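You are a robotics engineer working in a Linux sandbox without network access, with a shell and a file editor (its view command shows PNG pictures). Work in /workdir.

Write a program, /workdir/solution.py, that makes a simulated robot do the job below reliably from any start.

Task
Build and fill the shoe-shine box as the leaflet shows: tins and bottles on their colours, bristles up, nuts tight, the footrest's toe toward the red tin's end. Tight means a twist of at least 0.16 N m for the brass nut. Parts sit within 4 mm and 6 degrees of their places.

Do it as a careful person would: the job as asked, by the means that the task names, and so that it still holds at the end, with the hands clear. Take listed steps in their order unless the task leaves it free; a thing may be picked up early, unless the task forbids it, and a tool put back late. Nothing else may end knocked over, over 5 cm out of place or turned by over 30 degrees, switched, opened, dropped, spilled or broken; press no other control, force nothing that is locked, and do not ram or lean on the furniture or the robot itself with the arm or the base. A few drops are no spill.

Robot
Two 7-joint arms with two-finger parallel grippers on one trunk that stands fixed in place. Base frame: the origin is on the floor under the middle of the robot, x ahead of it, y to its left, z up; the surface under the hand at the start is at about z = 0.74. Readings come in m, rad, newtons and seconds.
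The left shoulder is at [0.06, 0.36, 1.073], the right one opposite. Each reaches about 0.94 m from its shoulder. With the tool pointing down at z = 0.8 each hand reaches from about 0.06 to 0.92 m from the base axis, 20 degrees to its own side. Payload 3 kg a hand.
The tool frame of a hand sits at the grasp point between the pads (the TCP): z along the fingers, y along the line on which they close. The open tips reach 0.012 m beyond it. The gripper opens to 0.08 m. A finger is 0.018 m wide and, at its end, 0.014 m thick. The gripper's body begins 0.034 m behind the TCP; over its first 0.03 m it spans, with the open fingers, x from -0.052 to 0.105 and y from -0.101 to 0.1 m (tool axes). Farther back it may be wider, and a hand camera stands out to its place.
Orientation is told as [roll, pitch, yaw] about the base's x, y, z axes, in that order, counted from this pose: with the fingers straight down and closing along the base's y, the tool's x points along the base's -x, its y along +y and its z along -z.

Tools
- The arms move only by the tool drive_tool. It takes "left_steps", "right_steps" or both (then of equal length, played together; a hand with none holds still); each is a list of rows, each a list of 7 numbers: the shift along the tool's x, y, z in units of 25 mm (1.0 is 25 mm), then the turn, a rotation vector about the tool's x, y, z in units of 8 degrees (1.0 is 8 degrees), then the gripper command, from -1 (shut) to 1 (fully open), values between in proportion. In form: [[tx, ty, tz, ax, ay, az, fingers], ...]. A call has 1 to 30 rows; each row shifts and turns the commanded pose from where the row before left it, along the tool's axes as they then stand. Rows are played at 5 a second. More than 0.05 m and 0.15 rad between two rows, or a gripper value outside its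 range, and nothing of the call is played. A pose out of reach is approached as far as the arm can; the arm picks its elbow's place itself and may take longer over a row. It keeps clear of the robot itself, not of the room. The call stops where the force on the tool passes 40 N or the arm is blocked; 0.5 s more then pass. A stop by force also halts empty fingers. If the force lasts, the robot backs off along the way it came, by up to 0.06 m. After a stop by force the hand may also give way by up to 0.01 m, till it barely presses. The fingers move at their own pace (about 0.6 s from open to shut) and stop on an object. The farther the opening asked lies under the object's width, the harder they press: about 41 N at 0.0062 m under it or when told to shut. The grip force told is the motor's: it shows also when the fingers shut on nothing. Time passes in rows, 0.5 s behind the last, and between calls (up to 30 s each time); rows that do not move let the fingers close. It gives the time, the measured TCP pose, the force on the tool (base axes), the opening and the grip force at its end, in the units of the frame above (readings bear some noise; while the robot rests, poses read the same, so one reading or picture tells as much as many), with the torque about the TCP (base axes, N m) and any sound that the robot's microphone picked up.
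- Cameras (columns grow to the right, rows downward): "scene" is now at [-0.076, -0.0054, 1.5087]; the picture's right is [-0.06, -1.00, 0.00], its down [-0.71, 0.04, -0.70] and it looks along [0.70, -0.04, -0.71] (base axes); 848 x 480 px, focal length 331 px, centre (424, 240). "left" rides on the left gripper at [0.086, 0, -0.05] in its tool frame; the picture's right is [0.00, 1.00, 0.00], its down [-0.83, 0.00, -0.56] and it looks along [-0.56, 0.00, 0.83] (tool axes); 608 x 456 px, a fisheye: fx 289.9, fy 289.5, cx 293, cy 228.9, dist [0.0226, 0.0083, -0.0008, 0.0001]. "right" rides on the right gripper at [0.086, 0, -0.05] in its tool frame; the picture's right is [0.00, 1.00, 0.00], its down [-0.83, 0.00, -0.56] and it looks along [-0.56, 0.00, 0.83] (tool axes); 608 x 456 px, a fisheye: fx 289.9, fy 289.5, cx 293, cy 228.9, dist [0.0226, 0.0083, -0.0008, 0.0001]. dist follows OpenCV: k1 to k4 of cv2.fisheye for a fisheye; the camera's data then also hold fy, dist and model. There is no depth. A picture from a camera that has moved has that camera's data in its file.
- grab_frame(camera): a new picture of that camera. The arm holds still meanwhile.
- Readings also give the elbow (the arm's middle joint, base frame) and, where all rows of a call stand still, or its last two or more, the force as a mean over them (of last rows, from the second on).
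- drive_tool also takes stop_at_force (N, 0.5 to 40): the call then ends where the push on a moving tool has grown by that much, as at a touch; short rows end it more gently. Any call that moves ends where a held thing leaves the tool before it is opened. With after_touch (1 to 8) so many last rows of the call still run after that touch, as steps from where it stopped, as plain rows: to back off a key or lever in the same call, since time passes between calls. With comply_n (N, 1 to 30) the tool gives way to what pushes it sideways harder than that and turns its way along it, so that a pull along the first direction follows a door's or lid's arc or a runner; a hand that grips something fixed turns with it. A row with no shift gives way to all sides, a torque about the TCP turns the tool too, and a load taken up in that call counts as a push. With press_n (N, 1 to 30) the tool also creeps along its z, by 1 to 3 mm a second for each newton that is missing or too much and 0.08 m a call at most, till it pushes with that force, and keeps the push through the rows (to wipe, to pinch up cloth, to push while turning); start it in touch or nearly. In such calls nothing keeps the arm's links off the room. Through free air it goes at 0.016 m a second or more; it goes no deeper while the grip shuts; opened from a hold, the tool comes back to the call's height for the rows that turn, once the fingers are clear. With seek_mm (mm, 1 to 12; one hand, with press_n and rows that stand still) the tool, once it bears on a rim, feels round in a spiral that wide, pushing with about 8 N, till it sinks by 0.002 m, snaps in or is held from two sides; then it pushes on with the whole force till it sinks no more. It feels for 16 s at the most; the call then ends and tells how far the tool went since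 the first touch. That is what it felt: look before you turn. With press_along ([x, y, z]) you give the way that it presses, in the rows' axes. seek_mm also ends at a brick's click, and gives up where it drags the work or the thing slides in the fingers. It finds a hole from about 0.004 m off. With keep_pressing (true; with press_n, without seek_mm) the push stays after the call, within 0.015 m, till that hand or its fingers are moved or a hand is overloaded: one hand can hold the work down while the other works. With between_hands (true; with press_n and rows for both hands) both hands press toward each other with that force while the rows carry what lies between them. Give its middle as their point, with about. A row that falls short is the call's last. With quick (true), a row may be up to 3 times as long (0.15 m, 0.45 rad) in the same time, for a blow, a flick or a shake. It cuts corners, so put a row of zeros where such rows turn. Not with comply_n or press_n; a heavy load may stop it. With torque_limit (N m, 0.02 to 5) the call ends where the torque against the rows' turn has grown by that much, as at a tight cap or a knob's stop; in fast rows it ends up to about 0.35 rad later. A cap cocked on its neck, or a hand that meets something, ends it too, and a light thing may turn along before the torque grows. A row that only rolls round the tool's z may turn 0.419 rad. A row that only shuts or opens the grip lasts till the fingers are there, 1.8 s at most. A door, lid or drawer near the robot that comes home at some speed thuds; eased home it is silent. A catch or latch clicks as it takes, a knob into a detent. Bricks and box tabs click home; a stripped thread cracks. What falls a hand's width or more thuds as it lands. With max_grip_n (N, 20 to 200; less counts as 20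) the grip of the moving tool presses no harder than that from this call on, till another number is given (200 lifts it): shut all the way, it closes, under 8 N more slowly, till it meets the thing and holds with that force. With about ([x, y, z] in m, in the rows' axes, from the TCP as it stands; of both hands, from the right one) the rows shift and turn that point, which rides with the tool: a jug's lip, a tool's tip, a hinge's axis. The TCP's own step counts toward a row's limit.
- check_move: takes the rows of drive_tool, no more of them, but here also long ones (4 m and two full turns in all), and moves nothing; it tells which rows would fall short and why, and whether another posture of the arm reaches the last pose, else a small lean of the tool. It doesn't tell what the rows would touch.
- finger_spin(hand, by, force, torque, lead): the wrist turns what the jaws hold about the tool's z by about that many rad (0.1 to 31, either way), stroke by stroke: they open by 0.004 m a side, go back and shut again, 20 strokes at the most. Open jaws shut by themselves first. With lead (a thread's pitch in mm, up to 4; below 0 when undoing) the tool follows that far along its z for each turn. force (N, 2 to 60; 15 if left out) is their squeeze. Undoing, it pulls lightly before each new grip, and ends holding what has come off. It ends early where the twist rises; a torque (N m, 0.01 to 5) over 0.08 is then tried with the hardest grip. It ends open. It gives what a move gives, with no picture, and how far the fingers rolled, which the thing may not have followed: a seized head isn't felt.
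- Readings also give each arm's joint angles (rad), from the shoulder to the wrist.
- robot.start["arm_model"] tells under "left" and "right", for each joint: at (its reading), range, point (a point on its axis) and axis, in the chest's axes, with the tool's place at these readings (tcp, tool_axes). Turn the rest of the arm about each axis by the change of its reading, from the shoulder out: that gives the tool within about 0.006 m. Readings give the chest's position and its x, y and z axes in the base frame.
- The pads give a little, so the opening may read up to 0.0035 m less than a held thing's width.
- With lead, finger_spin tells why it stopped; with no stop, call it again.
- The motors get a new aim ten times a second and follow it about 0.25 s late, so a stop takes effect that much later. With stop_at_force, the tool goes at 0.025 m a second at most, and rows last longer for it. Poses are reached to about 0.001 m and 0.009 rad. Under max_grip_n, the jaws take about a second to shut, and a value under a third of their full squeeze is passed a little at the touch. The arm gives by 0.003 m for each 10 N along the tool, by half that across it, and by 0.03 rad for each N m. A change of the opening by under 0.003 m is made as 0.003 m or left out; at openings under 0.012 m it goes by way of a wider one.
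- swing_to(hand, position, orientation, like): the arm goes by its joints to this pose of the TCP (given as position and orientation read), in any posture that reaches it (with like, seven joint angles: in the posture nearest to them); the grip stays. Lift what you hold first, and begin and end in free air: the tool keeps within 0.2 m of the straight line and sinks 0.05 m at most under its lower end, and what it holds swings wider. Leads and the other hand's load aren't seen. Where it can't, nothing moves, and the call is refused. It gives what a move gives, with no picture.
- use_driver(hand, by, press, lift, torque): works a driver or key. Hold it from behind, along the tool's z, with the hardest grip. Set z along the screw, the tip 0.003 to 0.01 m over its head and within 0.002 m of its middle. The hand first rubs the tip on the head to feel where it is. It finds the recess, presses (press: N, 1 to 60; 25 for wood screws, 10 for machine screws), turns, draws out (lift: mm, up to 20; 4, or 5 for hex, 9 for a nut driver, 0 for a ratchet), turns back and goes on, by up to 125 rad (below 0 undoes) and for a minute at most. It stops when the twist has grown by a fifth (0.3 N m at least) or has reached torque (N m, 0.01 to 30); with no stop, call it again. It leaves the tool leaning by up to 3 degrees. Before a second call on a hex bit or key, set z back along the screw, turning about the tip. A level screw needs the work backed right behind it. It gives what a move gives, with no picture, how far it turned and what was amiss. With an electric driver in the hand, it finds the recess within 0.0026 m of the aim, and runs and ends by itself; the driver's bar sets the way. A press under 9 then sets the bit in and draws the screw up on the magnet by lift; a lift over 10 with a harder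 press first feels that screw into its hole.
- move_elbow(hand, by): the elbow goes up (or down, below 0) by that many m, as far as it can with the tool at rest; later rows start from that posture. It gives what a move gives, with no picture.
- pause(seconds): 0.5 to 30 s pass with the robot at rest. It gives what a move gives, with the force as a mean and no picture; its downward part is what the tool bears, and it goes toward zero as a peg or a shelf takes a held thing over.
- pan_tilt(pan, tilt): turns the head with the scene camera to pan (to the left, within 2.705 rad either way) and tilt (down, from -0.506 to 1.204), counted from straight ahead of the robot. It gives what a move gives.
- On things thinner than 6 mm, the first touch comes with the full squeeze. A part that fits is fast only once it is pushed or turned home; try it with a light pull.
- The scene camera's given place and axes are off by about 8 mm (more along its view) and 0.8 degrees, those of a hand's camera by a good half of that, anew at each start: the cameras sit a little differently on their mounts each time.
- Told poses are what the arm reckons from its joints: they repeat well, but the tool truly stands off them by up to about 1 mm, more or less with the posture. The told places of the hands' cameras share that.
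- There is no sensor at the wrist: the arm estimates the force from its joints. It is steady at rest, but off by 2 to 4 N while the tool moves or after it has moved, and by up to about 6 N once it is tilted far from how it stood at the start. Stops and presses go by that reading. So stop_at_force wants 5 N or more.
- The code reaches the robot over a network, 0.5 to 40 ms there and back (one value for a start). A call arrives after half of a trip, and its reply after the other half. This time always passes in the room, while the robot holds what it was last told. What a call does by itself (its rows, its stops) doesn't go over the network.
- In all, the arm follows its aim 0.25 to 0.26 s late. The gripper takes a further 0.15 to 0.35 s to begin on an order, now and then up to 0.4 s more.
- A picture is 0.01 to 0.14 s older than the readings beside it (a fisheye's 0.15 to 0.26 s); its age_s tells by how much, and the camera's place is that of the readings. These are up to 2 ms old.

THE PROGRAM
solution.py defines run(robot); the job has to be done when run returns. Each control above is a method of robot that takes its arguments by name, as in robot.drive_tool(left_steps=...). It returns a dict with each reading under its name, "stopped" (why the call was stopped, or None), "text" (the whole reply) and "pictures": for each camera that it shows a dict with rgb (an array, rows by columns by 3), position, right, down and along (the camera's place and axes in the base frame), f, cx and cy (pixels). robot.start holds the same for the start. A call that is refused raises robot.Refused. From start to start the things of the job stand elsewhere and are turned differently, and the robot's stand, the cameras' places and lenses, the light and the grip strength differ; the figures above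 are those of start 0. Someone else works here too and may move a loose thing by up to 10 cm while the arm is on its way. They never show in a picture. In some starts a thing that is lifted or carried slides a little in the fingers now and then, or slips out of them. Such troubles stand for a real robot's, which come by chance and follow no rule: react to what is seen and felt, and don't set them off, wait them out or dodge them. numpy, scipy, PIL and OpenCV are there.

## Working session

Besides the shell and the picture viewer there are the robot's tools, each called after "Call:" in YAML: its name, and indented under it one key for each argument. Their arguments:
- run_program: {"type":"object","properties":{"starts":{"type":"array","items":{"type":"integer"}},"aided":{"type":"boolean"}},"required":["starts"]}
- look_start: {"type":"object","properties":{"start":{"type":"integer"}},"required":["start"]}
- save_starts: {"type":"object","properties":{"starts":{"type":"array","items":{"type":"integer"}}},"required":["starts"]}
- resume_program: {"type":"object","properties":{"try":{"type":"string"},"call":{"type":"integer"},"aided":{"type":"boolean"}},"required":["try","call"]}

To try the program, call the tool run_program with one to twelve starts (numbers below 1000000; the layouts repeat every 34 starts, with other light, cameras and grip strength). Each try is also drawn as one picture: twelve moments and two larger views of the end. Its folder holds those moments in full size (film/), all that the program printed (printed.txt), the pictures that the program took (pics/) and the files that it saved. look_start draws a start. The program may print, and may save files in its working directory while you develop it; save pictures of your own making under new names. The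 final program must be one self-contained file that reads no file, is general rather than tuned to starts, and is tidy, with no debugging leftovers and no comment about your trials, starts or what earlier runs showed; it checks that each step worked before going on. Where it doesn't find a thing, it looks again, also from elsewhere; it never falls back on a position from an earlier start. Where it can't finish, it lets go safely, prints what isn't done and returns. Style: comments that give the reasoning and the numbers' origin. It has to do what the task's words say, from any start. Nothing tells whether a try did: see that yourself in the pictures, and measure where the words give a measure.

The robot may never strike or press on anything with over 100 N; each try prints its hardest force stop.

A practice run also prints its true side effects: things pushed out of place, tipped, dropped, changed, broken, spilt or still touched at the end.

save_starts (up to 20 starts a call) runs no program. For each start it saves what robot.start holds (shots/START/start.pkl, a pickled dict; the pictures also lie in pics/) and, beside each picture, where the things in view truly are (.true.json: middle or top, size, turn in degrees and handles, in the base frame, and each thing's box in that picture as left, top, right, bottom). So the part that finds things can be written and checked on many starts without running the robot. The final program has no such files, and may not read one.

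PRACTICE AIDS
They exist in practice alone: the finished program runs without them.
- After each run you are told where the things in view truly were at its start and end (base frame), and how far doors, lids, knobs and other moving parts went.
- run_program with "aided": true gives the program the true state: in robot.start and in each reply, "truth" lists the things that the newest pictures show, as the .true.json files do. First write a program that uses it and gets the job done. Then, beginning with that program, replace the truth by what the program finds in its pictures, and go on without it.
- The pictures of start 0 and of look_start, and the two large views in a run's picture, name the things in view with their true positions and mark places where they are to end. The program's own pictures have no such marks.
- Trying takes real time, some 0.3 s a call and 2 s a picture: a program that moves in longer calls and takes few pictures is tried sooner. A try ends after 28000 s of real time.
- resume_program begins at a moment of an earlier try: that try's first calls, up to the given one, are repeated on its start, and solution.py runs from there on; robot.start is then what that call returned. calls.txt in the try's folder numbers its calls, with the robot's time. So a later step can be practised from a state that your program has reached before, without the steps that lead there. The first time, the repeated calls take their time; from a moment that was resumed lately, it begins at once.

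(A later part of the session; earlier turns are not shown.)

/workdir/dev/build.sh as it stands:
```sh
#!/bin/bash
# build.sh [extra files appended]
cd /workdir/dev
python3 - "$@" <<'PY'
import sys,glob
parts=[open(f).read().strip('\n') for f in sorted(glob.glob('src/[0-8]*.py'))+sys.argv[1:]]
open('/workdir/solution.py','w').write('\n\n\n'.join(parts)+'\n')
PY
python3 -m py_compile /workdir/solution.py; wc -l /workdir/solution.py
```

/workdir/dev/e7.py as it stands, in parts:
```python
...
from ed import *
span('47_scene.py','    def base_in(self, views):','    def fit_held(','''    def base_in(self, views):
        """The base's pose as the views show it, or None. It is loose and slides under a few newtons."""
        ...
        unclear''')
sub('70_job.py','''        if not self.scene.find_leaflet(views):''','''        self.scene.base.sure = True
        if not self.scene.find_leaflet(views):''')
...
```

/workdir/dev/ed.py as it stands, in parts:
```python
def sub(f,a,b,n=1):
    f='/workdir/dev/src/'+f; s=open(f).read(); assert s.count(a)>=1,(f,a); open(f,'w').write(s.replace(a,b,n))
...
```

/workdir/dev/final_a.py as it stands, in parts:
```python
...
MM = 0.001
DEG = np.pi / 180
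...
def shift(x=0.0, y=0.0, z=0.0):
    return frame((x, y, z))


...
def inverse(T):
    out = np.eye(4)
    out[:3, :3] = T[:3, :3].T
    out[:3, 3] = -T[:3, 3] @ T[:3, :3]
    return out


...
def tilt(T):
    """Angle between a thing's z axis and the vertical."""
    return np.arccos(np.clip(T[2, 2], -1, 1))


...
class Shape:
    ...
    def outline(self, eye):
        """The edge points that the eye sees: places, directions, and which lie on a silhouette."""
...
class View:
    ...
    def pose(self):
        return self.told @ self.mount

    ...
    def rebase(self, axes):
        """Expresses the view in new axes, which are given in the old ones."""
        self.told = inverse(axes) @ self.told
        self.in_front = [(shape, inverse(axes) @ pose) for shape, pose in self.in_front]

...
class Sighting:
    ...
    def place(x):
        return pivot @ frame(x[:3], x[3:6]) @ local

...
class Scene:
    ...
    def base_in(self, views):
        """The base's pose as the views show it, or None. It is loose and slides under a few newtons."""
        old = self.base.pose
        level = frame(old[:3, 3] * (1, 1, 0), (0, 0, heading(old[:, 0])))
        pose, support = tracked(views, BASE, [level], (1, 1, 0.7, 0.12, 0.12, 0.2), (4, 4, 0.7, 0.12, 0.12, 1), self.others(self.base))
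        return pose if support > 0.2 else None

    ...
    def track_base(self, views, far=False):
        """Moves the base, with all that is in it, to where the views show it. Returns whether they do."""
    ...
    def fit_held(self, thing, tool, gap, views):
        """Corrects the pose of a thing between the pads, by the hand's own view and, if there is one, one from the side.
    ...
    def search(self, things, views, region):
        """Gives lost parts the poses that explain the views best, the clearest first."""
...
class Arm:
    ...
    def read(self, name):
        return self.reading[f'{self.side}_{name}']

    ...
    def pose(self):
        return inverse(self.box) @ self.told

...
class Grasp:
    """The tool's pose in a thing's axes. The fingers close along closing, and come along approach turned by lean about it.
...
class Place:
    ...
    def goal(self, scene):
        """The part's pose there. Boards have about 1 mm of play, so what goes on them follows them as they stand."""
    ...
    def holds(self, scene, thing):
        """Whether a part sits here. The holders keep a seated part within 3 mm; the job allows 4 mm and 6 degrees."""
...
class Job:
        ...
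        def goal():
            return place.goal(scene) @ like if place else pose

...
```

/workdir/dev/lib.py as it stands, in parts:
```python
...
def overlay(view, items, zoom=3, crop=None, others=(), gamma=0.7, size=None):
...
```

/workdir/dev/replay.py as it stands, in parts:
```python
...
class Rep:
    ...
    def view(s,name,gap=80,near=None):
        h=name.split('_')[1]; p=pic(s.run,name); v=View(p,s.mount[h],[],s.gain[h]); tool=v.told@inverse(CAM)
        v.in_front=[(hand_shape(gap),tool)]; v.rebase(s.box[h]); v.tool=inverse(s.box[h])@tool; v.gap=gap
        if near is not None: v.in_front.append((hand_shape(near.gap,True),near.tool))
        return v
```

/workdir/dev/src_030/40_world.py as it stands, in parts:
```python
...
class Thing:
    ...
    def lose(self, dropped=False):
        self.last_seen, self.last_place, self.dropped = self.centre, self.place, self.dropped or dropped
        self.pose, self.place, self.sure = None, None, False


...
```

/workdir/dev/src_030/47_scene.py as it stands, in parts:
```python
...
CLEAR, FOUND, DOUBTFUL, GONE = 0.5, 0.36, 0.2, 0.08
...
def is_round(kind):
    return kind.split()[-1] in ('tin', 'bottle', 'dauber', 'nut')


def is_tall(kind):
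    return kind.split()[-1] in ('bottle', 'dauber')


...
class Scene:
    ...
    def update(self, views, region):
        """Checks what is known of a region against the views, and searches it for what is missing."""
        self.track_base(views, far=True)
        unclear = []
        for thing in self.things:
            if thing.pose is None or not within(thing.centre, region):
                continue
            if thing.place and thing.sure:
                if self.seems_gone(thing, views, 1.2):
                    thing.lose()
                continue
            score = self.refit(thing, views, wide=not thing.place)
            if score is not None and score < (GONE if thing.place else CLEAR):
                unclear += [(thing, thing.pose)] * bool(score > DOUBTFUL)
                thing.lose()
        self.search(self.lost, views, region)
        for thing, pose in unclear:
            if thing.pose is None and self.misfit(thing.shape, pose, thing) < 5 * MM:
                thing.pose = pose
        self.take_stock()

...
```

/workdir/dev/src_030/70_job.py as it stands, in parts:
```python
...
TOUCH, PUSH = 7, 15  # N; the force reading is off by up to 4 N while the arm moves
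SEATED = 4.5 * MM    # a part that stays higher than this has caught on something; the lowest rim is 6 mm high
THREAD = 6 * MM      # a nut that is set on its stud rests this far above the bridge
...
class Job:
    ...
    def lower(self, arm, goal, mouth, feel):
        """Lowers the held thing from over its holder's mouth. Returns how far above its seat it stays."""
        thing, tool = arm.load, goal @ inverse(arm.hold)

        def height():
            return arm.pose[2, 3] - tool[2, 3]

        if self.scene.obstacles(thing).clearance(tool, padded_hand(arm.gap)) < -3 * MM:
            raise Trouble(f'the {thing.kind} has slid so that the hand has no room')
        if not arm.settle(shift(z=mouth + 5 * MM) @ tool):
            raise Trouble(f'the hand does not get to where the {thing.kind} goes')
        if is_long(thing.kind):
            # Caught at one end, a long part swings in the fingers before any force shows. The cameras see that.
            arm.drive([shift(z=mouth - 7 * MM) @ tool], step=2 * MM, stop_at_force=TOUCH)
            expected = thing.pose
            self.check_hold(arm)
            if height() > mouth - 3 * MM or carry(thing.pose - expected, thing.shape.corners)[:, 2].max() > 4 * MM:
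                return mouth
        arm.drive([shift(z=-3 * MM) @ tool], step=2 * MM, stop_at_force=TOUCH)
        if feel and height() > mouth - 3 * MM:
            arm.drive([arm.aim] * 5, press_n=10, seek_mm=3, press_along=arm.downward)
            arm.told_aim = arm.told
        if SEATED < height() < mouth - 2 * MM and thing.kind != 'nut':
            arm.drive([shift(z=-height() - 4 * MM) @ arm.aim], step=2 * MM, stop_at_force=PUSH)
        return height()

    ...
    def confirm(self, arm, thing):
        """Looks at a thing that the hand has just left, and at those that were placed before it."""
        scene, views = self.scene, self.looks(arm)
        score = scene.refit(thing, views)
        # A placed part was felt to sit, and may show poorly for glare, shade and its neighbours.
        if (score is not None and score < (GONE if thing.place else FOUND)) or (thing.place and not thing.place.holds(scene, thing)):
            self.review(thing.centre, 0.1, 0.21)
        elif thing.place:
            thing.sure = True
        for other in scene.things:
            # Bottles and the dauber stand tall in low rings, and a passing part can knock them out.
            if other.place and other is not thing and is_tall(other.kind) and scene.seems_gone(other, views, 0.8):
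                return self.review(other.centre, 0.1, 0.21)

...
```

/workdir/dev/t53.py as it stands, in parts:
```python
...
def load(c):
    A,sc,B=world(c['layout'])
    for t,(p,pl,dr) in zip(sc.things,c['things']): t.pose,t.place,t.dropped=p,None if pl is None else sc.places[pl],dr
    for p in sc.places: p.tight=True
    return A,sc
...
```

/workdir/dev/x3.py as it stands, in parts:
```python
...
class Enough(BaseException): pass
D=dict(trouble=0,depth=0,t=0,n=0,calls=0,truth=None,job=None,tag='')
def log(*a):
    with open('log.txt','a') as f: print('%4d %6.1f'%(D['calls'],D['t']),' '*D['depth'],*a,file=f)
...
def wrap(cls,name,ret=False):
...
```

```bash
cd /workdir/dev; cat > t69.py <<'E'
import glob,re,collections,numpy as np
H=collections.defaultdict(list)
for f in sorted(glob.glob('/workdir/runs/0[23]*/log.txt')):
    run=f.split('/')[-2]
    if int(run[:3])<22: continue
    L=open(f).read().split('\n'); cur=None
    for i,l in enumerate(L):
        m=re.search(r' carry (\w+(?: bottle| tin| board)?) (\w+) c\S+ g\[(.*?)\] l(\S+) (\w+)',l)
        if m: cur=m.groups()
        if ' set_down ' in l: place='P:' in l
        if re.search(r' lower ',l) and cur:
            for k in range(i+1,min(i+14,len(L))):
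                m=re.search(r'-> (\S+)',L[k])
                if m:
                    if place: H[cur[0]].append((round(float(m.group(1))*1000,1),run,cur[3]))
                    break
for k,v in H.items():
    a=np.array([x[0] for x in v]); print(k,len(a),np.percentile(a,[0,5,50,95,100]).round(1), [x for x in v if 2<x[0]<9 and k!='nut'][:14])
E
python3 t69.py
```

```text
red tin 44 [0.  0.2 0.7 1.1 1.8] []
divider 50 [ 0.1  0.5  1.2 16.  16. ] []
side board 94 [-0.6 -0.1  0.6 15.9 42. ] []
end board 111 [-0.6 -0.2  0.7 42.  42. ] []
brown tin 41 [-0.4  0.1  0.7  1.2  1.6] []
black tin 40 [-0.6 -0.3  0.4  0.9  1.2] []
brush 54 [0.1 0.8 1.8 7.1 7.9] [(6.1, '023_start26', '-10'), (4.4, '023_start32', '-0'), (5.5, '023_start32', '-0'), (7.3, '024_start1', '-0'), (2.4, '026_start21', '-0'), (5.4, '026_start8', '-0'), (7.9, '027_start39', '-0'), (2.1, '028_start110', '-0'), (7.1, '028_start114', '-10'), (6.9, '028_start118', '-0'), (2.2, '028_start120', '-10'), (2.2, '030_start108', '-0'), (5.6, '031_start136', '-10'), (2.3, '031_start136', '-10')]
dauber 48 [0.2 0.5 1.2 3.  8.5] [(7.1, '026_start8', '20'), (2.5, '026_start8', '20'), (3.2, '030_start122', '60'), (8.5, '030_start127', '10')]
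blue bottle 44 [0.3 0.5 1.  2.2 6.5] [(2.2, '026_start31', '-20'), (6.5, '026_start8', '35'), (2.3, '029_start45', '-20'), (2.2, '030_start122', '-25')]
white bottle 48 [-4.1 -0.1  0.6 12.  13.6] []
bridge 41 [-0.2  0.   0.4  0.9 28. ] []
nut 80 [5.3 5.6 6.2 6.9 7.2] []
footrest 44 [ 0.1  0.2  0.9 12.  12. ] [(3.3, '027_start38', '-0')]
```

```bash
cd /workdir/dev; export OMP_NUM_THREADS=1 OPENBLAS_NUM_THREADS=1
python3 - <<'E'
import glob,os
L=open('/workdir/runs/032_start34027/calls.txt').read().strip().split('\n')
g=[i for i,l in enumerate(L) if 'grab_frame' in l]
names=sorted((os.path.basename(f)[:-4] for f in glob.glob('/workdir/runs/032_start34027/pics/*.png')),key=lambda n:int(n.split('_')[0]))[3:]
print(len(g),len(names))
m=dict(zip(g,names)); a=g[names.index('348_right')]
for i in range(a,a+28): print(L[i],m.get(i,''))
E
cat > t70.py <<'E'
from replay import *
R=pickle.load(open('rep27.pkl','rb'))
sc=Scene()
for p in sc.places[:7]:
    t=[t for t in sc.things if t.kind==p.kind][0]; t.pose=p.goal(sc); t.place=p
wb=t; place=wb.place; wb.place=None
v=R.view('357_right',20); w=R.view('359_left',80,v); sc.track_base([v]); b=sc.base_in([w]); w.rebase(b@inverse(sc.base.pose))
g=Grasp((4,0,73.5),(0,1,0),(0,0,-1),45,21.6,0)
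for lean in (45,-45):
    g=Grasp((4*np.sign(lean),0,73.5),(0,1,0),(0,0,-1),lean,21.6,0)
    P=v.tool@inverse(g.pose)
    if tilt(P)>0.3: continue
    print('start',P[:3,3]*1000,tilt(P)/DEG)
    for gap in (0.019,0.020,0.0205):
        wb.pose=P; s=sc.fit_held(wb,v.tool,gap,[v,w]); print(gap,round(s,3),wb.pose[:3,3]*1000,wb.pose[:3,2], (inverse(wb.pose)@v.tool)[:3,3]*1000)
    Q=wb.pose
    ims=[overlay(x,[(wb.shape,T)],size=(450,700)) for T in (P,Q) for x in (v,w)]
cv2.imwrite('/tmp/o.png',np.hstack(ims)[...,::-1])
E
python3 t70.py
```

```text
337 337
307 634.3 s grab_frame 348_right
308 636.0 s drive_tool 
309 638.3 s drive_tool 
310 639.6 s drive_tool 
311 641.3 s drive_tool 
312 646.0 s drive_tool 
313 650.3 s drive_tool 
314 656.3 s drive_tool 
315 657.3 s pause 
316 657.4 s grab_frame 357_right
317 658.7 s pause 
318 658.7 s grab_frame 359_left
319 661.6 s drive_tool 
320 663.0 s drive_tool 
321 665.1 s drive_tool 
322 666.2 s drive_tool 
323 667.5 s drive_tool 
324 669.0 s drive_tool 
325 670.0 s pause 
326 670.1 s grab_frame 368_right
327 671.4 s pause 
328 671.4 s grab_frame 370_left
329 678.3 s drive_tool 
330 683.2 s drive_tool 
331 687.1 s drive_tool 
332 688.1 s pause 
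333 688.2 s grab_frame 375_right
334 690.0 s drive_tool 
start [40.705 88.412 36.558] 0.0948746929395246
0.019 0.5 [43.125 84.414 35.837] [-0.014  0.032  0.999] [-6.22   0.222 74.467]
0.02 0.5 [43.125 84.414 35.837] [-0.014  0.032  0.999] [-6.22   0.222 74.467]
0.0205 0.5 [43.125 84.414 35.837] [-0.014  0.032  0.999] [-6.22   0.222 74.467]
```

View /tmp/o.png

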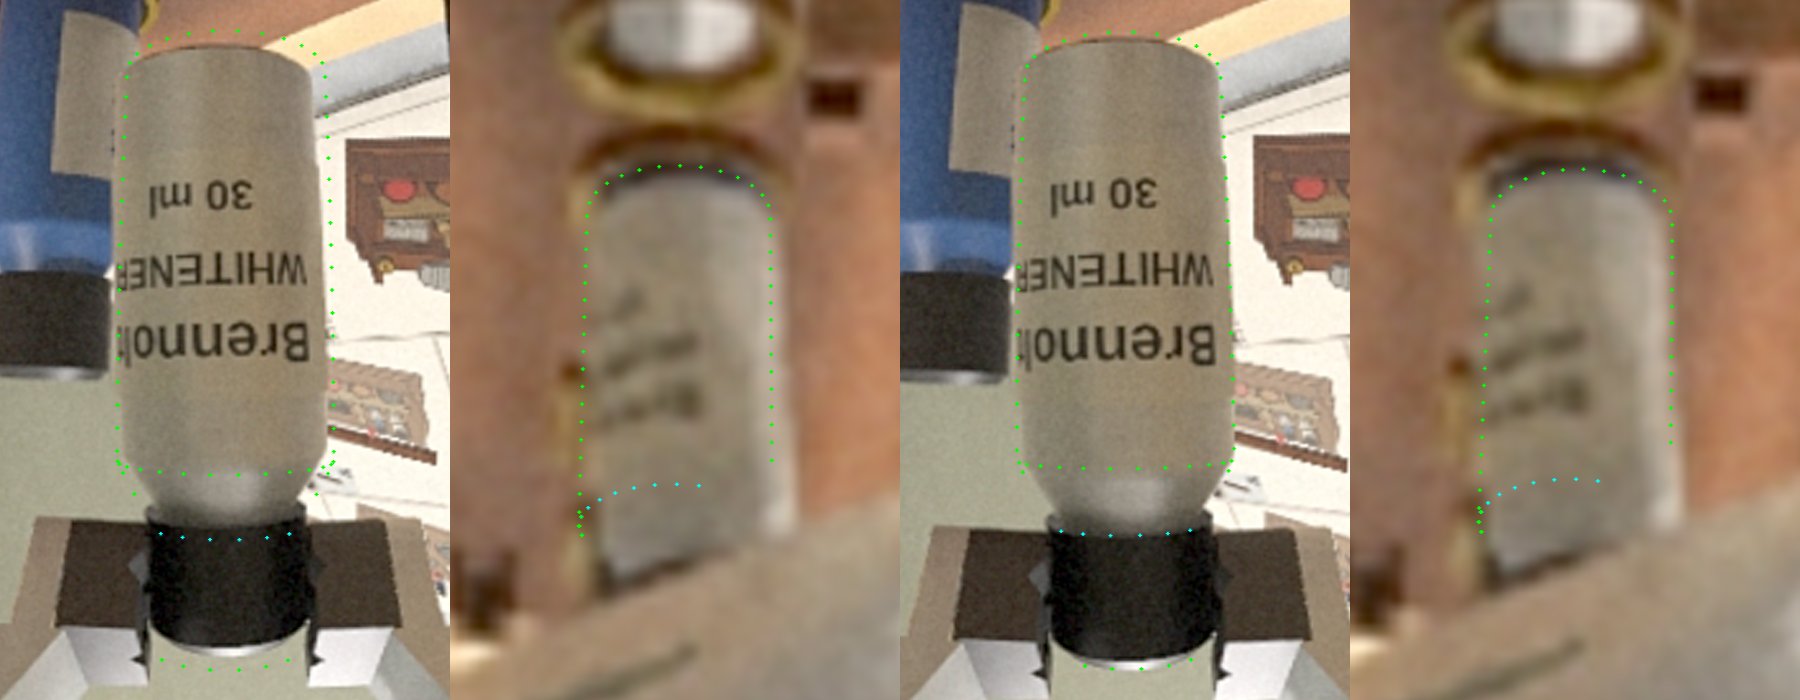

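```bash
cd /workdir/dev; cat > /tmp/e.py <<'E'
import sys; sys.path.insert(0,'/workdir/dev')
from ed import *
sub('70_job.py',"SEATED = 4.5 * MM    # a part that stays higher than this has caught on something; the lowest rim is 6 mm high",
"SEATED = 3 * MM      # half the lowest rim's height: a part that stays higher than this has caught on something")
sub('70_job.py',"""        if SEATED < height() < mouth - 2 * MM and thing.kind != 'nut':
""","""        # A board may rub in its slots. A round part has play, and a push would only tip it on the rim.
        if SEATED < height() < mouth - 2 * MM and not is_round(thing.kind):
""")
sub('70_job.py',"""        # A placed part was felt to sit, and may show poorly for glare, shade and its neighbours.
        if (score is not None and score < (GONE if thing.place else FOUND)) or (thing.place and not thing.place.holds(scene, thing)):
""","""        # A placed part was felt to sit, and may show poorly for glare, shade and its neighbours. But a
        # tall one can topple as it is let go, and lying behind its ring it fills half of its own outline.
        least = CLEAR if is_tall(thing.kind) else GONE if thing.place else FOUND
        if (score is not None and score < least) or (thing.place and not thing.place.holds(scene, thing)):
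""")
sub('47_scene.py',"score < (GONE if thing.place else CLEAR):","score < (GONE if thing.place and not is_tall(thing.kind) else CLEAR):")
sub('40_world.py',"""        self.last_seen, self.last_place, self.dropped = self.centre, self.place, self.dropped or dropped
""","""        self.last_seen, self.last_place = self.centre, self.place
        # A part only leaves its place by a fall.
        self.dropped = self.dropped or dropped or self.place is not None
""")
E
python3 /tmp/e.py; grep -n "dropped" src/*.py; sed -i 's/if place: H\[cur\[0\]\]/if not place: H[cur[0]]/' t69.py; python3 t69.py; cat x9.py x10.py
```

```text
src/40_world.py:47:        self.dropped = False   # it may have fallen, and so may lie any way up
src/40_world.py:55:    def lose(self, dropped=False):
src/40_world.py:58:        self.dropped = self.dropped or dropped or self.place is not None
src/47_scene.py:218:        beside = [0.009, 0.028] if thing.dropped and not odd else []
src/47_scene.py:238:                yield pose, rarity * (0.2 if thing.dropped else 1) + 0.1 * bool(strayed)
src/47_scene.py:253:                if thing.dropped and within(thing.last_seen, region) and not any(merit(thing, *one) > CLEAR + 0.15 for one in found):
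src/65_places.py:83:            return place, *min(plans, key=lambda plan: plan[1].cost + 4 * (plan[1].place is None) - 20 * plan[0].dropped)
src/70_job.py:242:            thing.lose(dropped=arm.load is not None)
src/70_job.py:255:        thing.lose(dropped=True)
src/70_job.py:408:            arm.load.lose(dropped=True)
src/70_job.py:510:            thing.lose(dropped=True)
brown tin 2 [-0.9 -0.9 -0.7 -0.5 -0.5] []
black tin 1 [-1.3 -1.3 -1.3 -1.3 -1.3] []
nut 13 [-2.2 -1.5 -0.6 -0.3 -0.2] []
footrest 2 [1.4 1.4 1.5 1.7 1.7] []
white bottle 20 [-2.  -1.2 -0.4  0.6  0.7] []
end board 5 [-1.5 -1.4 -0.6  2.   2.2] [(2.2, '027_start39', '-180')]
brush 5 [-2.3 -2.2 -0.5 17.6 21.9] []
blue bottle 4 [-1.3 -1.   0.6  5.6  6.5] [(6.5, '026_start8', '35')]
dauber 7 [-2.1 -2.1 -1.3 -0.1 -0.1] []
divider 1 [-0.3 -0.3 -0.3 -0.3 -0.3] []
# practice only: lets parts go early in their carry, with the hand on its way, to try the recovery
import random
MAXT,MAXTROUBLE=9000,70
PROB={'tin':.15,'bottle':.1,'dauber':.1,'brush':.7,'divider':.3,'side':.2,'end':.6,'bridge':.8,'nut':.15,'footrest':.5}
_init8=Job.__init__
def init8(j,robot):
    random.seed(int(np.asarray(robot.start['pictures']['scene']['rgb'],np.int64).sum())); D['dropped']=set(); _init8(j,robot)
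Job.__init__=init8
_set8=Job.set_down
def set8(j,a,pose,place=None):
    th=a.load
    if place and id(th) not in D['dropped']:
        D['dropped'].add(id(th)); w=th.kind.split()
        if random.random()<PROB[w[0] if w[-1]=='board' else w[-1]]:
            over=shift(z=place.mouth+HOVER)@pose@inverse(a.hold); j.park(a.other); a.raise_elbow()
            path=[a.aim]
            for P in route(a,j.scene.obstacles(th),over):
                m=max(1,int(np.ceil(max(apart(path[-1],P)[0]/.025,apart(path[-1],P)[1]/(7.5*DEG))))); path+=[between(path[-1],P,(i+1)/m) for i in range(m)]
            k=min(random.randint(1,11),len(path)-3)
            if th.kind=='bridge': k=min(range(len(path)-2),key=lambda i:abs((path[i]@a.hold)[0,3]-random.uniform(-.13,-.11)))
            rows=[]
            for i in range(min(k+1,len(path)-1)):
                if i>=k-1: a.opening=max(a.gap+.014,.02)
                rows.append(a.row(path[i],path[i+1]))
            a.call('drive_tool',**{a.side+'_steps':rows}); a.told_aim=a.told
            log('DROP',th.kind,k,ps(th.pose))
            th.lose(dropped=True); a.load=None
            raise Trouble('dropped for practice')
    _set8(j,a,pose,place)
Job.set_down=set8
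_hunt8=Job.hunt
def hunt8(j,th,d):
    _hunt8(j,th,d)
    if th.pose is None: raise Enough()
Job.hunt=hunt8
wrap(Job,'drag')
# practice only: lays the bottles and the dauber behind the box, to try the recovery
MAXT,MAXTROUBLE=4000,40
DROP={'blue bottle':(146,-60),'white bottle':(146,-60),'dauber':(108,-50)}
_pick=Job.pick_up
def pick(j,th,leg,tool):
    _pick(j,th,leg,tool)
    if th.kind in DROP and leg.place and abs(th.pose[2,2])>.9:
        x,y=DROP.pop(th.kind); a=leg.arm; ob=j.scene.obstacles(th); best=(np.inf,None)
        for S in SYMMETRIES[th.kind]:
            for lx in (-30,-22,22,30):
                for ly in (0,-10,-20):
                    for up in (3,10,20,30,45):
                        Q=shift(x*MM,(y+np.sign(lx)*38)*MM)@turn(y=ly*DEG)@turn(x=lx*DEG)@S
                        Q=rested(th.shape,shift(z=-.05)@Q); Q=shift(z=up*MM)@Q; T=Q@inverse(a.hold)
                        c=a.effort(T[None])[0]+up/10+abs(ly)/8
                        if c<best[0] and all(ob.clearance(T@shift(z=-b),padded_hand(a.gap+.02))>3*MM for b in (0,.03,.06)) and ob.clearance(Q,bounding_block(th.shape),standing=True)>0: best=(c,T)
        log('DROP',th.kind,'%.1f'%best[0],ps(best[1]))
        if best[1] is None: return
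        j.go(a,best[1]); th.lose(dropped=True); a.load=None
        a.grip(leg.grasp.width+.018); a.back_off(.06)
        raise Trouble('dropped for practice')
Job.pick_up=pick
def undone(j):
    P=[p for p in j.scene.steps[1] if not p.is_done(j.scene) and p.kind!='brush']
    for p in P:
        if p.tries>16: log('SKIP',p.kind); j.scene.steps[1].remove(p); [j.scene.things.remove(t) for t in j.scene.lost]; return undone(j)
    return P
Job.undone=undone
wrap(Job,'drag')
```

```bash
cd /workdir/dev; cat > x11.py <<'E'
# practice only: sets a tall part on its ring's rim and lets go, to try the check and the recovery
import random
MAXT,MAXTROUBLE=3500,30
_init11=Job.__init__
def init11(j,robot):
    random.seed(int(np.asarray(robot.start['pictures']['scene']['rgb'],np.int64).sum())); D['rim']={random.choice(['white bottle','white bottle','blue bottle','dauber'])}; _init11(j,robot)
Job.__init__=init11
_lower11=Job.lower
def lower11(j,a,goal,mouth,feel):
    th=a.load
    if th.kind in D['rim'] and mouth<8*MM:
        D['rim'].remove(th.kind); an=random.uniform(0,2*np.pi); off=shift(6*MM*np.cos(an),6*MM*np.sin(an))
        h=_lower11(j,a,off@goal,mouth,False); log('RIM',th.kind,'%.0f'%(an/DEG),'%.1f'%(h*1000))
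        th.pose=goal; a.hold=inverse(a.pose)@goal
        return 0.0
    return _lower11(j,a,goal,mouth,feel)
Job.lower=lower11
_und11=Job.undone
def und11(j):
    P=_und11(j)
    if P and P[0].kind=='side board': raise Enough()
    return P
Job.undone=und11
wrap(Job,'confirm')
E
./build.sh x3.py x11.py
```

```text
2739 /workdir/solution.py
```

Call:
run_program:
  starts: [34027,160,161,162,163,164,165,166]

```text
start 34027: the program ran to its end; ended at 783 s after 382 calls; force stops 0; side effects: none; picture: runs/035_start34027/film.png
truly, at the start (base frame, m): side board middle [0.64, 0.21, 0.773], turned -90.0 degrees; end board middle [0.76, 0.165, 0.821], turned -90.0 degrees; side board middle [0.69, 0.21, 0.773], turned -90.0 degrees; end board middle [0.845, 0.265, 0.821], turned -90.0 degrees; pale divider middle [0.59, 0.21, 0.768], turned -90.0 degrees; small black polish tin middle [0.542, -0.345, 0.76], turned -87.0 degrees; small brown polish tin middle [0.665, -0.393, 0.763], turned -90.0 degrees; small red polish tin middle [0.674, -0.514, 0.763], turned -127.0 degrees; white lotion bottle middle [0.938, -0.362, 0.754], turned -91.0 degrees; blue lotion bottle middle [0.827, -0.391, 0.791], turned 144.0 degrees; round dauber middle [0.559, -0.447, 0.781], turned -8.0 degrees; buffing brush middle [0.84, -0.465, 0.768], turned -90.0 degrees; bridge board middle [0.595, -0.09, 0.769], turned -90.0 degrees; cast footrest middle [0.755, -0.431, 0.778], turned -90.0 degrees; brass nut middle [0.613, -0.331, 0.76], turned -64.0 degrees; brass nut middle [0.8, -0.311, 0.76], turned -165.0 degrees
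truly, at the end (base frame, m): side board middle [0.64, 0.21, 0.773], turned -90.0 degrees; end board middle [0.76, 0.165, 0.821], turned -90.0 degrees; side board middle [0.69, 0.21, 0.773], turned -90.0 degrees; end board middle [0.845, 0.265, 0.821], turned -90.0 degrees; pale divider middle [0.755, -0.091, 0.783], turned -90.0 degrees; small black polish tin middle [0.719, -0.017, 0.778], turned 67.0 degrees; small brown polish tin middle [0.719, -0.09, 0.778], turned -75.0 degrees; small red polish tin middle [0.719, -0.162, 0.778], turned -83.0 degrees; white lotion bottle middle [0.796, -0.001, 0.806], turned -137.0 degrees; blue lotion bottle middle [0.796, -0.047, 0.806], turned 105.0 degrees; round dauber middle [0.796, -0.09, 0.796], turned -52.0 degrees; buffing brush middle [0.792, -0.156, 0.783], turned -90.0 degrees; bridge board middle [0.595, -0.09, 0.769], turned -90.0 degrees; cast footrest middle [0.755, -0.431, 0.778], turned -90.0 degrees; brass nut middle [0.613, -0.331, 0.76], turned -64.0 degrees; brass nut middle [0.8, -0.311, 0.76], turned -165.0 degrees
cut short

start 160: the program ran to its end; ended at 917 s after 409 calls; force stops 0; side effects: none; picture: runs/035_start160/film.png
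truly, at the start (base frame, m): side board middle [0.54, 0.21, 0.773], turned -90.0 degrees; end board middle [0.66, 0.165, 0.821], turned -90.0 degrees; side board middle [0.59, 0.21, 0.773], turned -90.0 degrees; end board middle [0.745, 0.265, 0.821], turned -90.0 degrees; pale divider middle [0.49, 0.21, 0.768], turned -90.0 degrees; small black polish tin middle [0.44, -0.333, 0.76], turned -93.0 degrees; small brown polish tin middle [0.565, -0.393, 0.763], turned -90.0 degrees; small red polish tin middle [0.554, -0.527, 0.763], turned 175.0 degrees; white lotion bottle middle [0.564, -0.275, 0.791], turned 16.0 degrees; blue lotion bottle middle [0.729, -0.39, 0.791], turned 101.0 degrees; round dauber middle [0.66, -0.295, 0.781], turned -90.0 degrees; buffing brush middle [0.746, -0.509, 0.768], turned -43.0 degrees; bridge board middle [0.495, -0.09, 0.769], turned -90.0 degrees; cast footrest middle [0.655, -0.431, 0.778], turned -90.0 degrees; brass nut middle [0.504, -0.347, 0.76], turned -173.0 degrees; brass nut middle [0.515, -0.46, 0.76], turned -36.0 degrees
truly, at the end (base frame, m): side board middle [0.54, 0.21, 0.773], turned -90.0 degrees; end board middle [0.66, 0.165, 0.821], turned -90.0 degrees; side board middle [0.59, 0.21, 0.773], turned -90.0 degrees; end board middle [0.745, 0.265, 0.821], turned -90.0 degrees; pale divider middle [0.656, -0.09, 0.783], turned -90.0 degrees; small black polish tin middle [0.62, -0.017, 0.778], turned 26.0 degrees; small brown polish tin middle [0.619, -0.09, 0.778], turned -59.0 degrees; small red polish tin middle [0.619, -0.162, 0.778], turned -122.0 degrees; white lotion bottle middle [0.697, -0.002, 0.806], turned -151.0 degrees; blue lotion bottle middle [0.698, -0.047, 0.806], turned 127.0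 degrees; round dauber middle [0.698, -0.09, 0.796], turned -50.0 degrees; buffing brush middle [0.693, -0.155, 0.783], turned 90.0 degrees; bridge board middle [0.495, -0.09, 0.769], turned -90.0 degrees; cast footrest middle [0.655, -0.431, 0.778], turned -90.0 degrees; brass nut middle [0.504, -0.347, 0.76], turned -173.0 degrees; brass nut middle [0.515, -0.46, 0.76], turned -36.0 degrees
Trying again: the divider did not come up with the hand.
cut short

start 161: the program ran to its end; ended at 1103 s after 478 calls; force stops 1, the hardest at 40 N; side effects: none; picture: runs/035_start161/film.png
truly, at the start (base frame, m): side board middle [0.54, 0.31, 0.773], turned -90.0 degrees; end board middle [0.66, 0.265, 0.821], turned -90.0 degrees; side board middle [0.59, 0.31, 0.773], turned -90.0 degrees; end board middle [0.745, 0.365, 0.821], turned -90.0 degrees; pale divider middle [0.49, 0.31, 0.768], turned -90.0 degrees; small black polish tin middle [0.46, -0.253, 0.763], turned 70.0 degrees; small brown polish tin middle [0.556, -0.312, 0.763], turned 7.0 degrees; small red polish tin middle [0.569, -0.426, 0.763], turned 162.0 degrees; white lotion bottle middle [0.735, -0.478, 0.754], turned -1.0 degrees; blue lotion bottle middle [0.575, -0.222, 0.791], turned 38.0 degrees; round dauber middle [0.441, -0.437, 0.769], turned 166.0 degrees; buffing brush middle [0.74, -0.365, 0.768], turned -90.0 degrees; bridge board middle [0.495, 0.01, 0.769], turned -90.0 degrees; cast footrest middle [0.655, -0.332, 0.778], turned -90.0 degrees; brass nut middle [0.49, -0.335, 0.763], turned -90.0 degrees; brass nut middle [0.741, -0.213, 0.76], turned 83.0 degrees
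truly, at the end (base frame, m): side board middle [0.54, 0.31, 0.773], turned -90.0 degrees; end board middle [0.66, 0.265, 0.821], turned -90.0 degrees; side board middle [0.59, 0.31, 0.773], turned -90.0 degrees; end board middle [0.745, 0.365, 0.821], turned -90.0 degrees; pale divider middle [0.49, 0.31, 0.768], turned -90.0 degrees; small black polish tin middle [0.618, 0.083, 0.778], turned 113.0 degrees; small brown polish tin middle [0.618, 0.01, 0.778], turned 37.0 degrees; small red polish tin middle [0.618, -0.062, 0.778], turned -161.0 degrees; white lotion bottle middle [0.735, -0.478, 0.754], turned -1.0 degrees; blue lotion bottle middle [0.575, -0.222, 0.791], turned 38.0 degrees; round dauber middle [0.441, -0.437, 0.769], turned 166.0 degrees; buffing brush middle [0.692, -0.057, 0.783], turned -90.0 degrees; bridge board middle [0.495, 0.01, 0.769], turned -90.0 degrees; cast footrest middle [0.655, -0.331, 0.778], turned -90.0 degrees; brass nut middle [0.49, -0.335, 0.763], turned -90.0 degrees; brass nut middle [0.741, -0.213, 0.76], turned 83.0 degrees
Trying again: the fingers met something on their way to the dauber.
Trying again: the fingers met something on their way to the dauber.
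Trying again: the fingers met something on their way to the dauber.
Trying again: the fingers met something on their way to the dauber.
Trying again: the fingers met something on their way to the dauber.
Trying again: the fingers met something on their way to the dauber.
Trying again: the fingers met something on their way to the dauber.
Trying again: the fingers met something on their way to the dauber.
Not done: dauber, blue bottle, white bottle, divider, side board, side board, end board, end board, bridge, nut, nut, footrest.

start 162: the program ran to its end; ended at 990 s after 340 calls; force stops 0; side effects: none; picture: runs/035_start162/film.png
truly, at the start (base frame, m): side board middle [0.64, 0.26, 0.773], turned -90.0 degrees; end board middle [0.76, 0.215, 0.821], turned -90.0 degrees; side board middle [0.69, 0.26, 0.773], turned -90.0 degrees; end board middle [0.845, 0.315, 0.821], turned -90.0 degrees; pale divider middle [0.59, 0.26, 0.768], turned -90.0 degrees; small black polish tin middle [0.665, -0.255, 0.763], turned -90.0 degrees; small brown polish tin middle [0.632, -0.338, 0.763], turned -53.0 degrees; small red polish tin middle [0.836, -0.388, 0.763], turned 152.0 degrees; white lotion bottle middle [0.887, -0.264, 0.791], turned 36.0 degrees; blue lotion bottle middle [0.84, -0.305, 0.791], turned -90.0 degrees; round dauber middle [0.777, -0.238, 0.781], turned 81.0 degrees; buffing brush middle [0.838, -0.454, 0.768], turned -177.0 degrees; bridge board middle [0.595, -0.04, 0.769], turned -90.0 degrees; cast footrest middle [0.755, -0.381, 0.778], turned -90.0 degrees; brass nut middle [0.588, -0.427, 0.762], turned 43.0 degrees; brass nut middle [0.587, -0.27, 0.76], turned -152.0 degrees
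truly, at the end (base frame, m): side board middle [0.64, 0.26, 0.773], turned -90.0 degrees; end board middle [0.76, 0.215, 0.821], turned -90.0 degrees; side board middle [0.69, 0.26, 0.773], turned -90.0 degrees; end board middle [0.845, 0.315, 0.821], turned -90.0 degrees; pale divider middle [0.59, 0.26, 0.768], turned -90.0 degrees; small black polish tin middle [0.718, 0.034, 0.778], turned -67.0 degrees; small brown polish tin middle [0.718, -0.04, 0.778], turned -24.0 degrees; small red polish tin middle [0.718, -0.113, 0.778], turned 95.0 degrees; white lotion bottle middle [0.827, 0.019, 0.783], turned 57.0 degrees; blue lotion bottle middle [0.796, 0.003, 0.806], turned -120.0 degrees; round dauber middle [0.797, -0.04, 0.796], turned 108.0 degrees; buffing brush middle [0.792, -0.106, 0.783], turned -90.0 degrees; bridge board middle [0.595, -0.04, 0.769], turned -90.0 degrees; cast footrest middle [0.755, -0.381, 0.778], turned -90.0 degrees; brass nut middle [0.588, -0.427, 0.762], turned 43.0 degrees; brass nut middle [0.587, -0.27, 0.76], turned -152.0 degrees
Not done: white bottle, divider, side board, side board, end board, end board, bridge, nut, nut, footrest.

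start 163: the program ran to its end; ended at 978 s after 463 calls; force stops 0; side effects: none; picture: runs/035_start163/film.png
truly, at the start (base frame, m): side board middle [0.64, 0.21, 0.773], turned -90.0 degrees; end board middle [0.76, 0.165, 0.821], turned -90.0 degrees; side board middle [0.69, 0.21, 0.773], turned -90.0 degrees; end board middle [0.845, 0.265, 0.821], turned -90.0 degrees; pale divider middle [0.59, 0.21, 0.768], turned -90.0 degrees; small black polish tin middle [0.542, -0.345, 0.76], turned -87.0 degrees; small brown polish tin middle [0.665, -0.393, 0.763], turned -90.0 degrees; small red polish tin middle [0.674, -0.514, 0.763], turned -127.0 degrees; white lotion bottle middle [0.938, -0.362, 0.754], turned -91.0 degrees; blue lotion bottle middle [0.827, -0.391, 0.791], turned 144.0 degrees; round dauber middle [0.559, -0.447, 0.781], turned -8.0 degrees; buffing brush middle [0.84, -0.465, 0.768], turned -90.0 degrees; bridge board middle [0.595, -0.09, 0.769], turned -90.0 degrees; cast footrest middle [0.755, -0.431, 0.778], turned -90.0 degrees; brass nut middle [0.613, -0.331, 0.76], turned -64.0 degrees; brass nut middle [0.8, -0.311, 0.76], turned -165.0 degrees
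truly, at the end (base frame, m): side board middle [0.64, 0.21, 0.773], turned -90.0 degrees; end board middle [0.76, 0.165, 0.821], turned -90.0 degrees; side board middle [0.69, 0.21, 0.773], turned -90.0 degrees; end board middle [0.845, 0.265, 0.821], turned -90.0 degrees; pale divider middle [0.755, -0.089, 0.783], turned -90.0 degrees; small black polish tin middle [0.718, -0.017, 0.778], turned 64.0 degrees; small brown polish tin middle [0.717, -0.089, 0.778], turned -80.0 degrees; small red polish tin middle [0.718, -0.163, 0.778], turned -95.0 degrees; white lotion bottle middle [0.795, -0.003, 0.806], turned -23.0 degrees; blue lotion bottle middle [0.796, -0.048, 0.806], turned 116.0 degrees; round dauber middle [0.796, -0.09, 0.796], turned -20.0 degrees; buffing brush middle [0.792, -0.157, 0.783], turned -90.0 degrees; bridge board middle [0.595, -0.09, 0.769], turned -90.0 degrees; cast footrest middle [0.755, -0.431, 0.778], turned -90.0 degrees; brass nut middle [0.613, -0.331, 0.76], turned -64.0 degrees; brass nut middle [0.8, -0.311, 0.76], turned -165.0 degrees
cut short

start 164: the program ran to its end; ended at 1174 s after 401 calls; force stops 0; side effects: none; picture: runs/035_start164/film.png
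truly, at the start (base frame, m): side board middle [0.64, 0.21, 0.773], turned -90.0 degrees; end board middle [0.76, 0.165, 0.821], turned -90.0 degrees; side board middle [0.69, 0.21, 0.773], turned -90.0 degrees; end board middle [0.845, 0.265, 0.821], turned -90.0 degrees; pale divider middle [0.59, 0.21, 0.768], turned -90.0 degrees; small black polish tin middle [0.541, -0.426, 0.76], turned 174.0 degrees; small brown polish tin middle [0.665, -0.393, 0.763], turned -90.0 degrees; small red polish tin middle [0.663, -0.515, 0.763], turned 86.0 degrees; white lotion bottle middle [0.885, -0.483, 0.791], turned -120.0 degrees; blue lotion bottle middle [0.821, -0.391, 0.791], turned 179.0 degrees; round dauber middle [0.768, -0.309, 0.781], turned 8.0 degrees; buffing brush middle [0.84, -0.465, 0.768], turned -90.0 degrees; bridge board middle [0.595, -0.09, 0.769], turned -90.0 degrees; cast footrest middle [0.755, -0.431, 0.778], turned -90.0 degrees; brass nut middle [0.586, -0.364, 0.76], turned 1.0 degrees; brass nut middle [0.703, -0.322, 0.76], turned 122.0 degrees
truly, at the end (base frame, m): side board middle [0.64, 0.21, 0.773], turned -90.0 degrees; end board middle [0.76, 0.165, 0.821], turned -90.0 degrees; side board middle [0.69, 0.21, 0.773], turned -90.0 degrees; end board middle [0.845, 0.265, 0.821], turned -90.0 degrees; pale divider middle [0.59, 0.21, 0.768], turned -90.0 degrees; small black polish tin middle [0.719, -0.017, 0.778], turned -8.0 degrees; small brown polish tin middle [0.719, -0.089, 0.778], turned -64.0 degrees; small red polish tin middle [0.718, -0.162, 0.778], turned 126.0 degrees; white lotion bottle middle [0.911, 0.057, 0.754], turned 174.0 degrees; blue lotion bottle middle [0.796, -0.048, 0.806], turned -158.0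 degrees; round dauber middle [0.795, -0.09, 0.796], turned -15.0 degrees; buffing brush middle [0.793, -0.156, 0.783], turned -90.0 degrees; bridge board middle [0.595, -0.09, 0.769], turned -90.0 degrees; cast footrest middle [0.755, -0.431, 0.778], turned -90.0 degrees; brass nut middle [0.586, -0.364, 0.76], turned 1.0 degrees; brass nut middle [0.703, -0.322, 0.76], turned 122.0 degrees
Not done: white bottle, divider, side board, side board, end board, end board, bridge, nut, nut, footrest.

start 165: the program ran to its end; ended at 1194 s after 524 calls; force stops 0; side effects: none; picture: runs/035_start165/film.png
truly, at the start (base frame, m): side board middle [0.54, 0.31, 0.773], turned -90.0 degrees; end board middle [0.66, 0.265, 0.821], turned -90.0 degrees; side board middle [0.59, 0.31, 0.773], turned -90.0 degrees; end board middle [0.745, 0.365, 0.821], turned -90.0 degrees; pale divider middle [0.49, 0.31, 0.768], turned -90.0 degrees; small black polish tin middle [0.565, -0.205, 0.763], turned -90.0 degrees; small brown polish tin middle [0.565, -0.293, 0.763], turned -90.0 degrees; small red polish tin middle [0.552, -0.382, 0.763], turned 82.0 degrees; white lotion bottle middle [0.74, -0.195, 0.791], turned -90.0 degrees; blue lotion bottle middle [0.493, -0.212, 0.791], turned 56.0 degrees; round dauber middle [0.78, -0.22, 0.781], turned -70.0 degrees; buffing brush middle [0.738, -0.385, 0.768], turned -17.0 degrees; bridge board middle [0.495, 0.01, 0.769], turned -90.0 degrees; cast footrest middle [0.622, -0.385, 0.769], turned -83.0 degrees; brass nut middle [0.49, -0.335, 0.763], turned -90.0 degrees; brass nut middle [0.652, -0.259, 0.76], turned -6.0 degrees
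truly, at the end (base frame, m): side board middle [0.54, 0.31, 0.773], turned -90.0 degrees; end board middle [0.66, 0.265, 0.821], turned -90.0 degrees; side board middle [0.59, 0.31, 0.773], turned -90.0 degrees; end board middle [0.745, 0.365, 0.821], turned -90.0 degrees; pale divider middle [0.655, 0.011, 0.783], turned -90.0 degrees; small black polish tin middle [0.617, 0.081, 0.778], turned -22.0 degrees; small brown polish tin middle [0.619, 0.01, 0.778], turned -19.0 degrees; small red polish tin middle [0.618, -0.062, 0.778], turned 131.0 degrees; white lotion bottle middle [0.697, 0.098, 0.806], turned 83.0 degrees; blue lotion bottle middle [0.697, 0.052, 0.806], turned 83.0 degrees; round dauber middle [0.696, 0.01, 0.796], turned 18.0 degrees; buffing brush middle [0.693, -0.056, 0.783], turned 90.0 degrees; bridge board middle [0.495, 0.01, 0.769], turned -90.0 degrees; cast footrest middle [0.622, -0.385, 0.769], turned -83.0 degrees; brass nut middle [0.49, -0.335, 0.763], turned -90.0 degrees; brass nut middle [0.652, -0.259, 0.76], turned -6.0 degrees
Trying again: the right arm was stopped: stopped in row 7 (right hand): the held thing left the tool; the commanded pose is now the measured one.
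Trying again: the left arm was stopped: stopped in row 1 (right hand): the held thing left the tool; the commanded pose is now the measured one.
Trying again: the left arm was stopped: stopped in row 29 (left hand): the held thing left the tool; the commanded pose is now the measured one.
Trying again: the right arm was stopped: stopped in row 4 (right hand): the held thing left the tool; the commanded pose is now the measured one.
cut short

start 166: the program ran to its end; ended at 932 s after 430 calls; force stops 0; side effects: none; picture: runs/035_start166/film.png
truly, at the start (base frame, m): side board middle [0.54, 0.26, 0.773], turned -90.0 degrees; end board middle [0.66, 0.215, 0.821], turned -90.0 degrees; side board middle [0.59, 0.26, 0.773], turned -90.0 degrees; end board middle [0.745, 0.315, 0.821], turned -90.0 degrees; pale divider middle [0.49, 0.26, 0.768], turned -90.0 degrees; small black polish tin middle [0.51, -0.232, 0.763], turned -57.0 degrees; small brown polish tin middle [0.565, -0.343, 0.763], turned -90.0 degrees; small red polish tin middle [0.565, -0.431, 0.763], turned -90.0 degrees; white lotion bottle middle [0.632, -0.53, 0.754], turned 180.0 degrees; blue lotion bottle middle [0.746, -0.352, 0.791], turned 6.0 degrees; round dauber middle [0.847, -0.267, 0.75], turned 118.0 degrees; buffing brush middle [0.739, -0.456, 0.768], turned 142.0 degrees; bridge board middle [0.495, -0.04, 0.769], turned -90.0 degrees; cast footrest middle [0.655, -0.381, 0.778], turned -90.0 degrees; brass nut middle [0.5, -0.349, 0.76], turned 156.0 degrees; brass nut middle [0.499, -0.302, 0.76], turned 107.0 degrees
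truly, at the end (base frame, m): side board middle [0.54, 0.26, 0.773], turned -90.0 degrees; end board middle [0.66, 0.215, 0.821], turned -90.0 degrees; side board middle [0.59, 0.26, 0.773], turned -90.0 degrees; end board middle [0.745, 0.315, 0.821], turned -90.0 degrees; pale divider middle [0.655, -0.04, 0.783], turned -90.0 degrees; small black polish tin middle [0.618, 0.032, 0.778], turned -40.0 degrees; small brown polish tin middle [0.619, -0.038, 0.778], turned -71.0 degrees; small red polish tin middle [0.618, -0.112, 0.778], turned -68.0 degrees; white lotion bottle middle [0.697, 0.048, 0.806], turned 21.0 degrees; blue lotion bottle middle [0.696, 0.003, 0.806], turned 23.0 degrees; round dauber middle [0.697, -0.04, 0.796], turned 23.0 degrees; buffing brush middle [0.693, -0.105, 0.783], turned -91.0 degrees; bridge board middle [0.495, -0.04, 0.769], turned -90.0 degrees; cast footrest middle [0.655, -0.381, 0.778], turned -90.0 degrees; brass nut middle [0.5, -0.349, 0.76], turned 156.0 degrees; brass nut middle [0.499, -0.302, 0.76], turned 107.0 degrees
cut short
```

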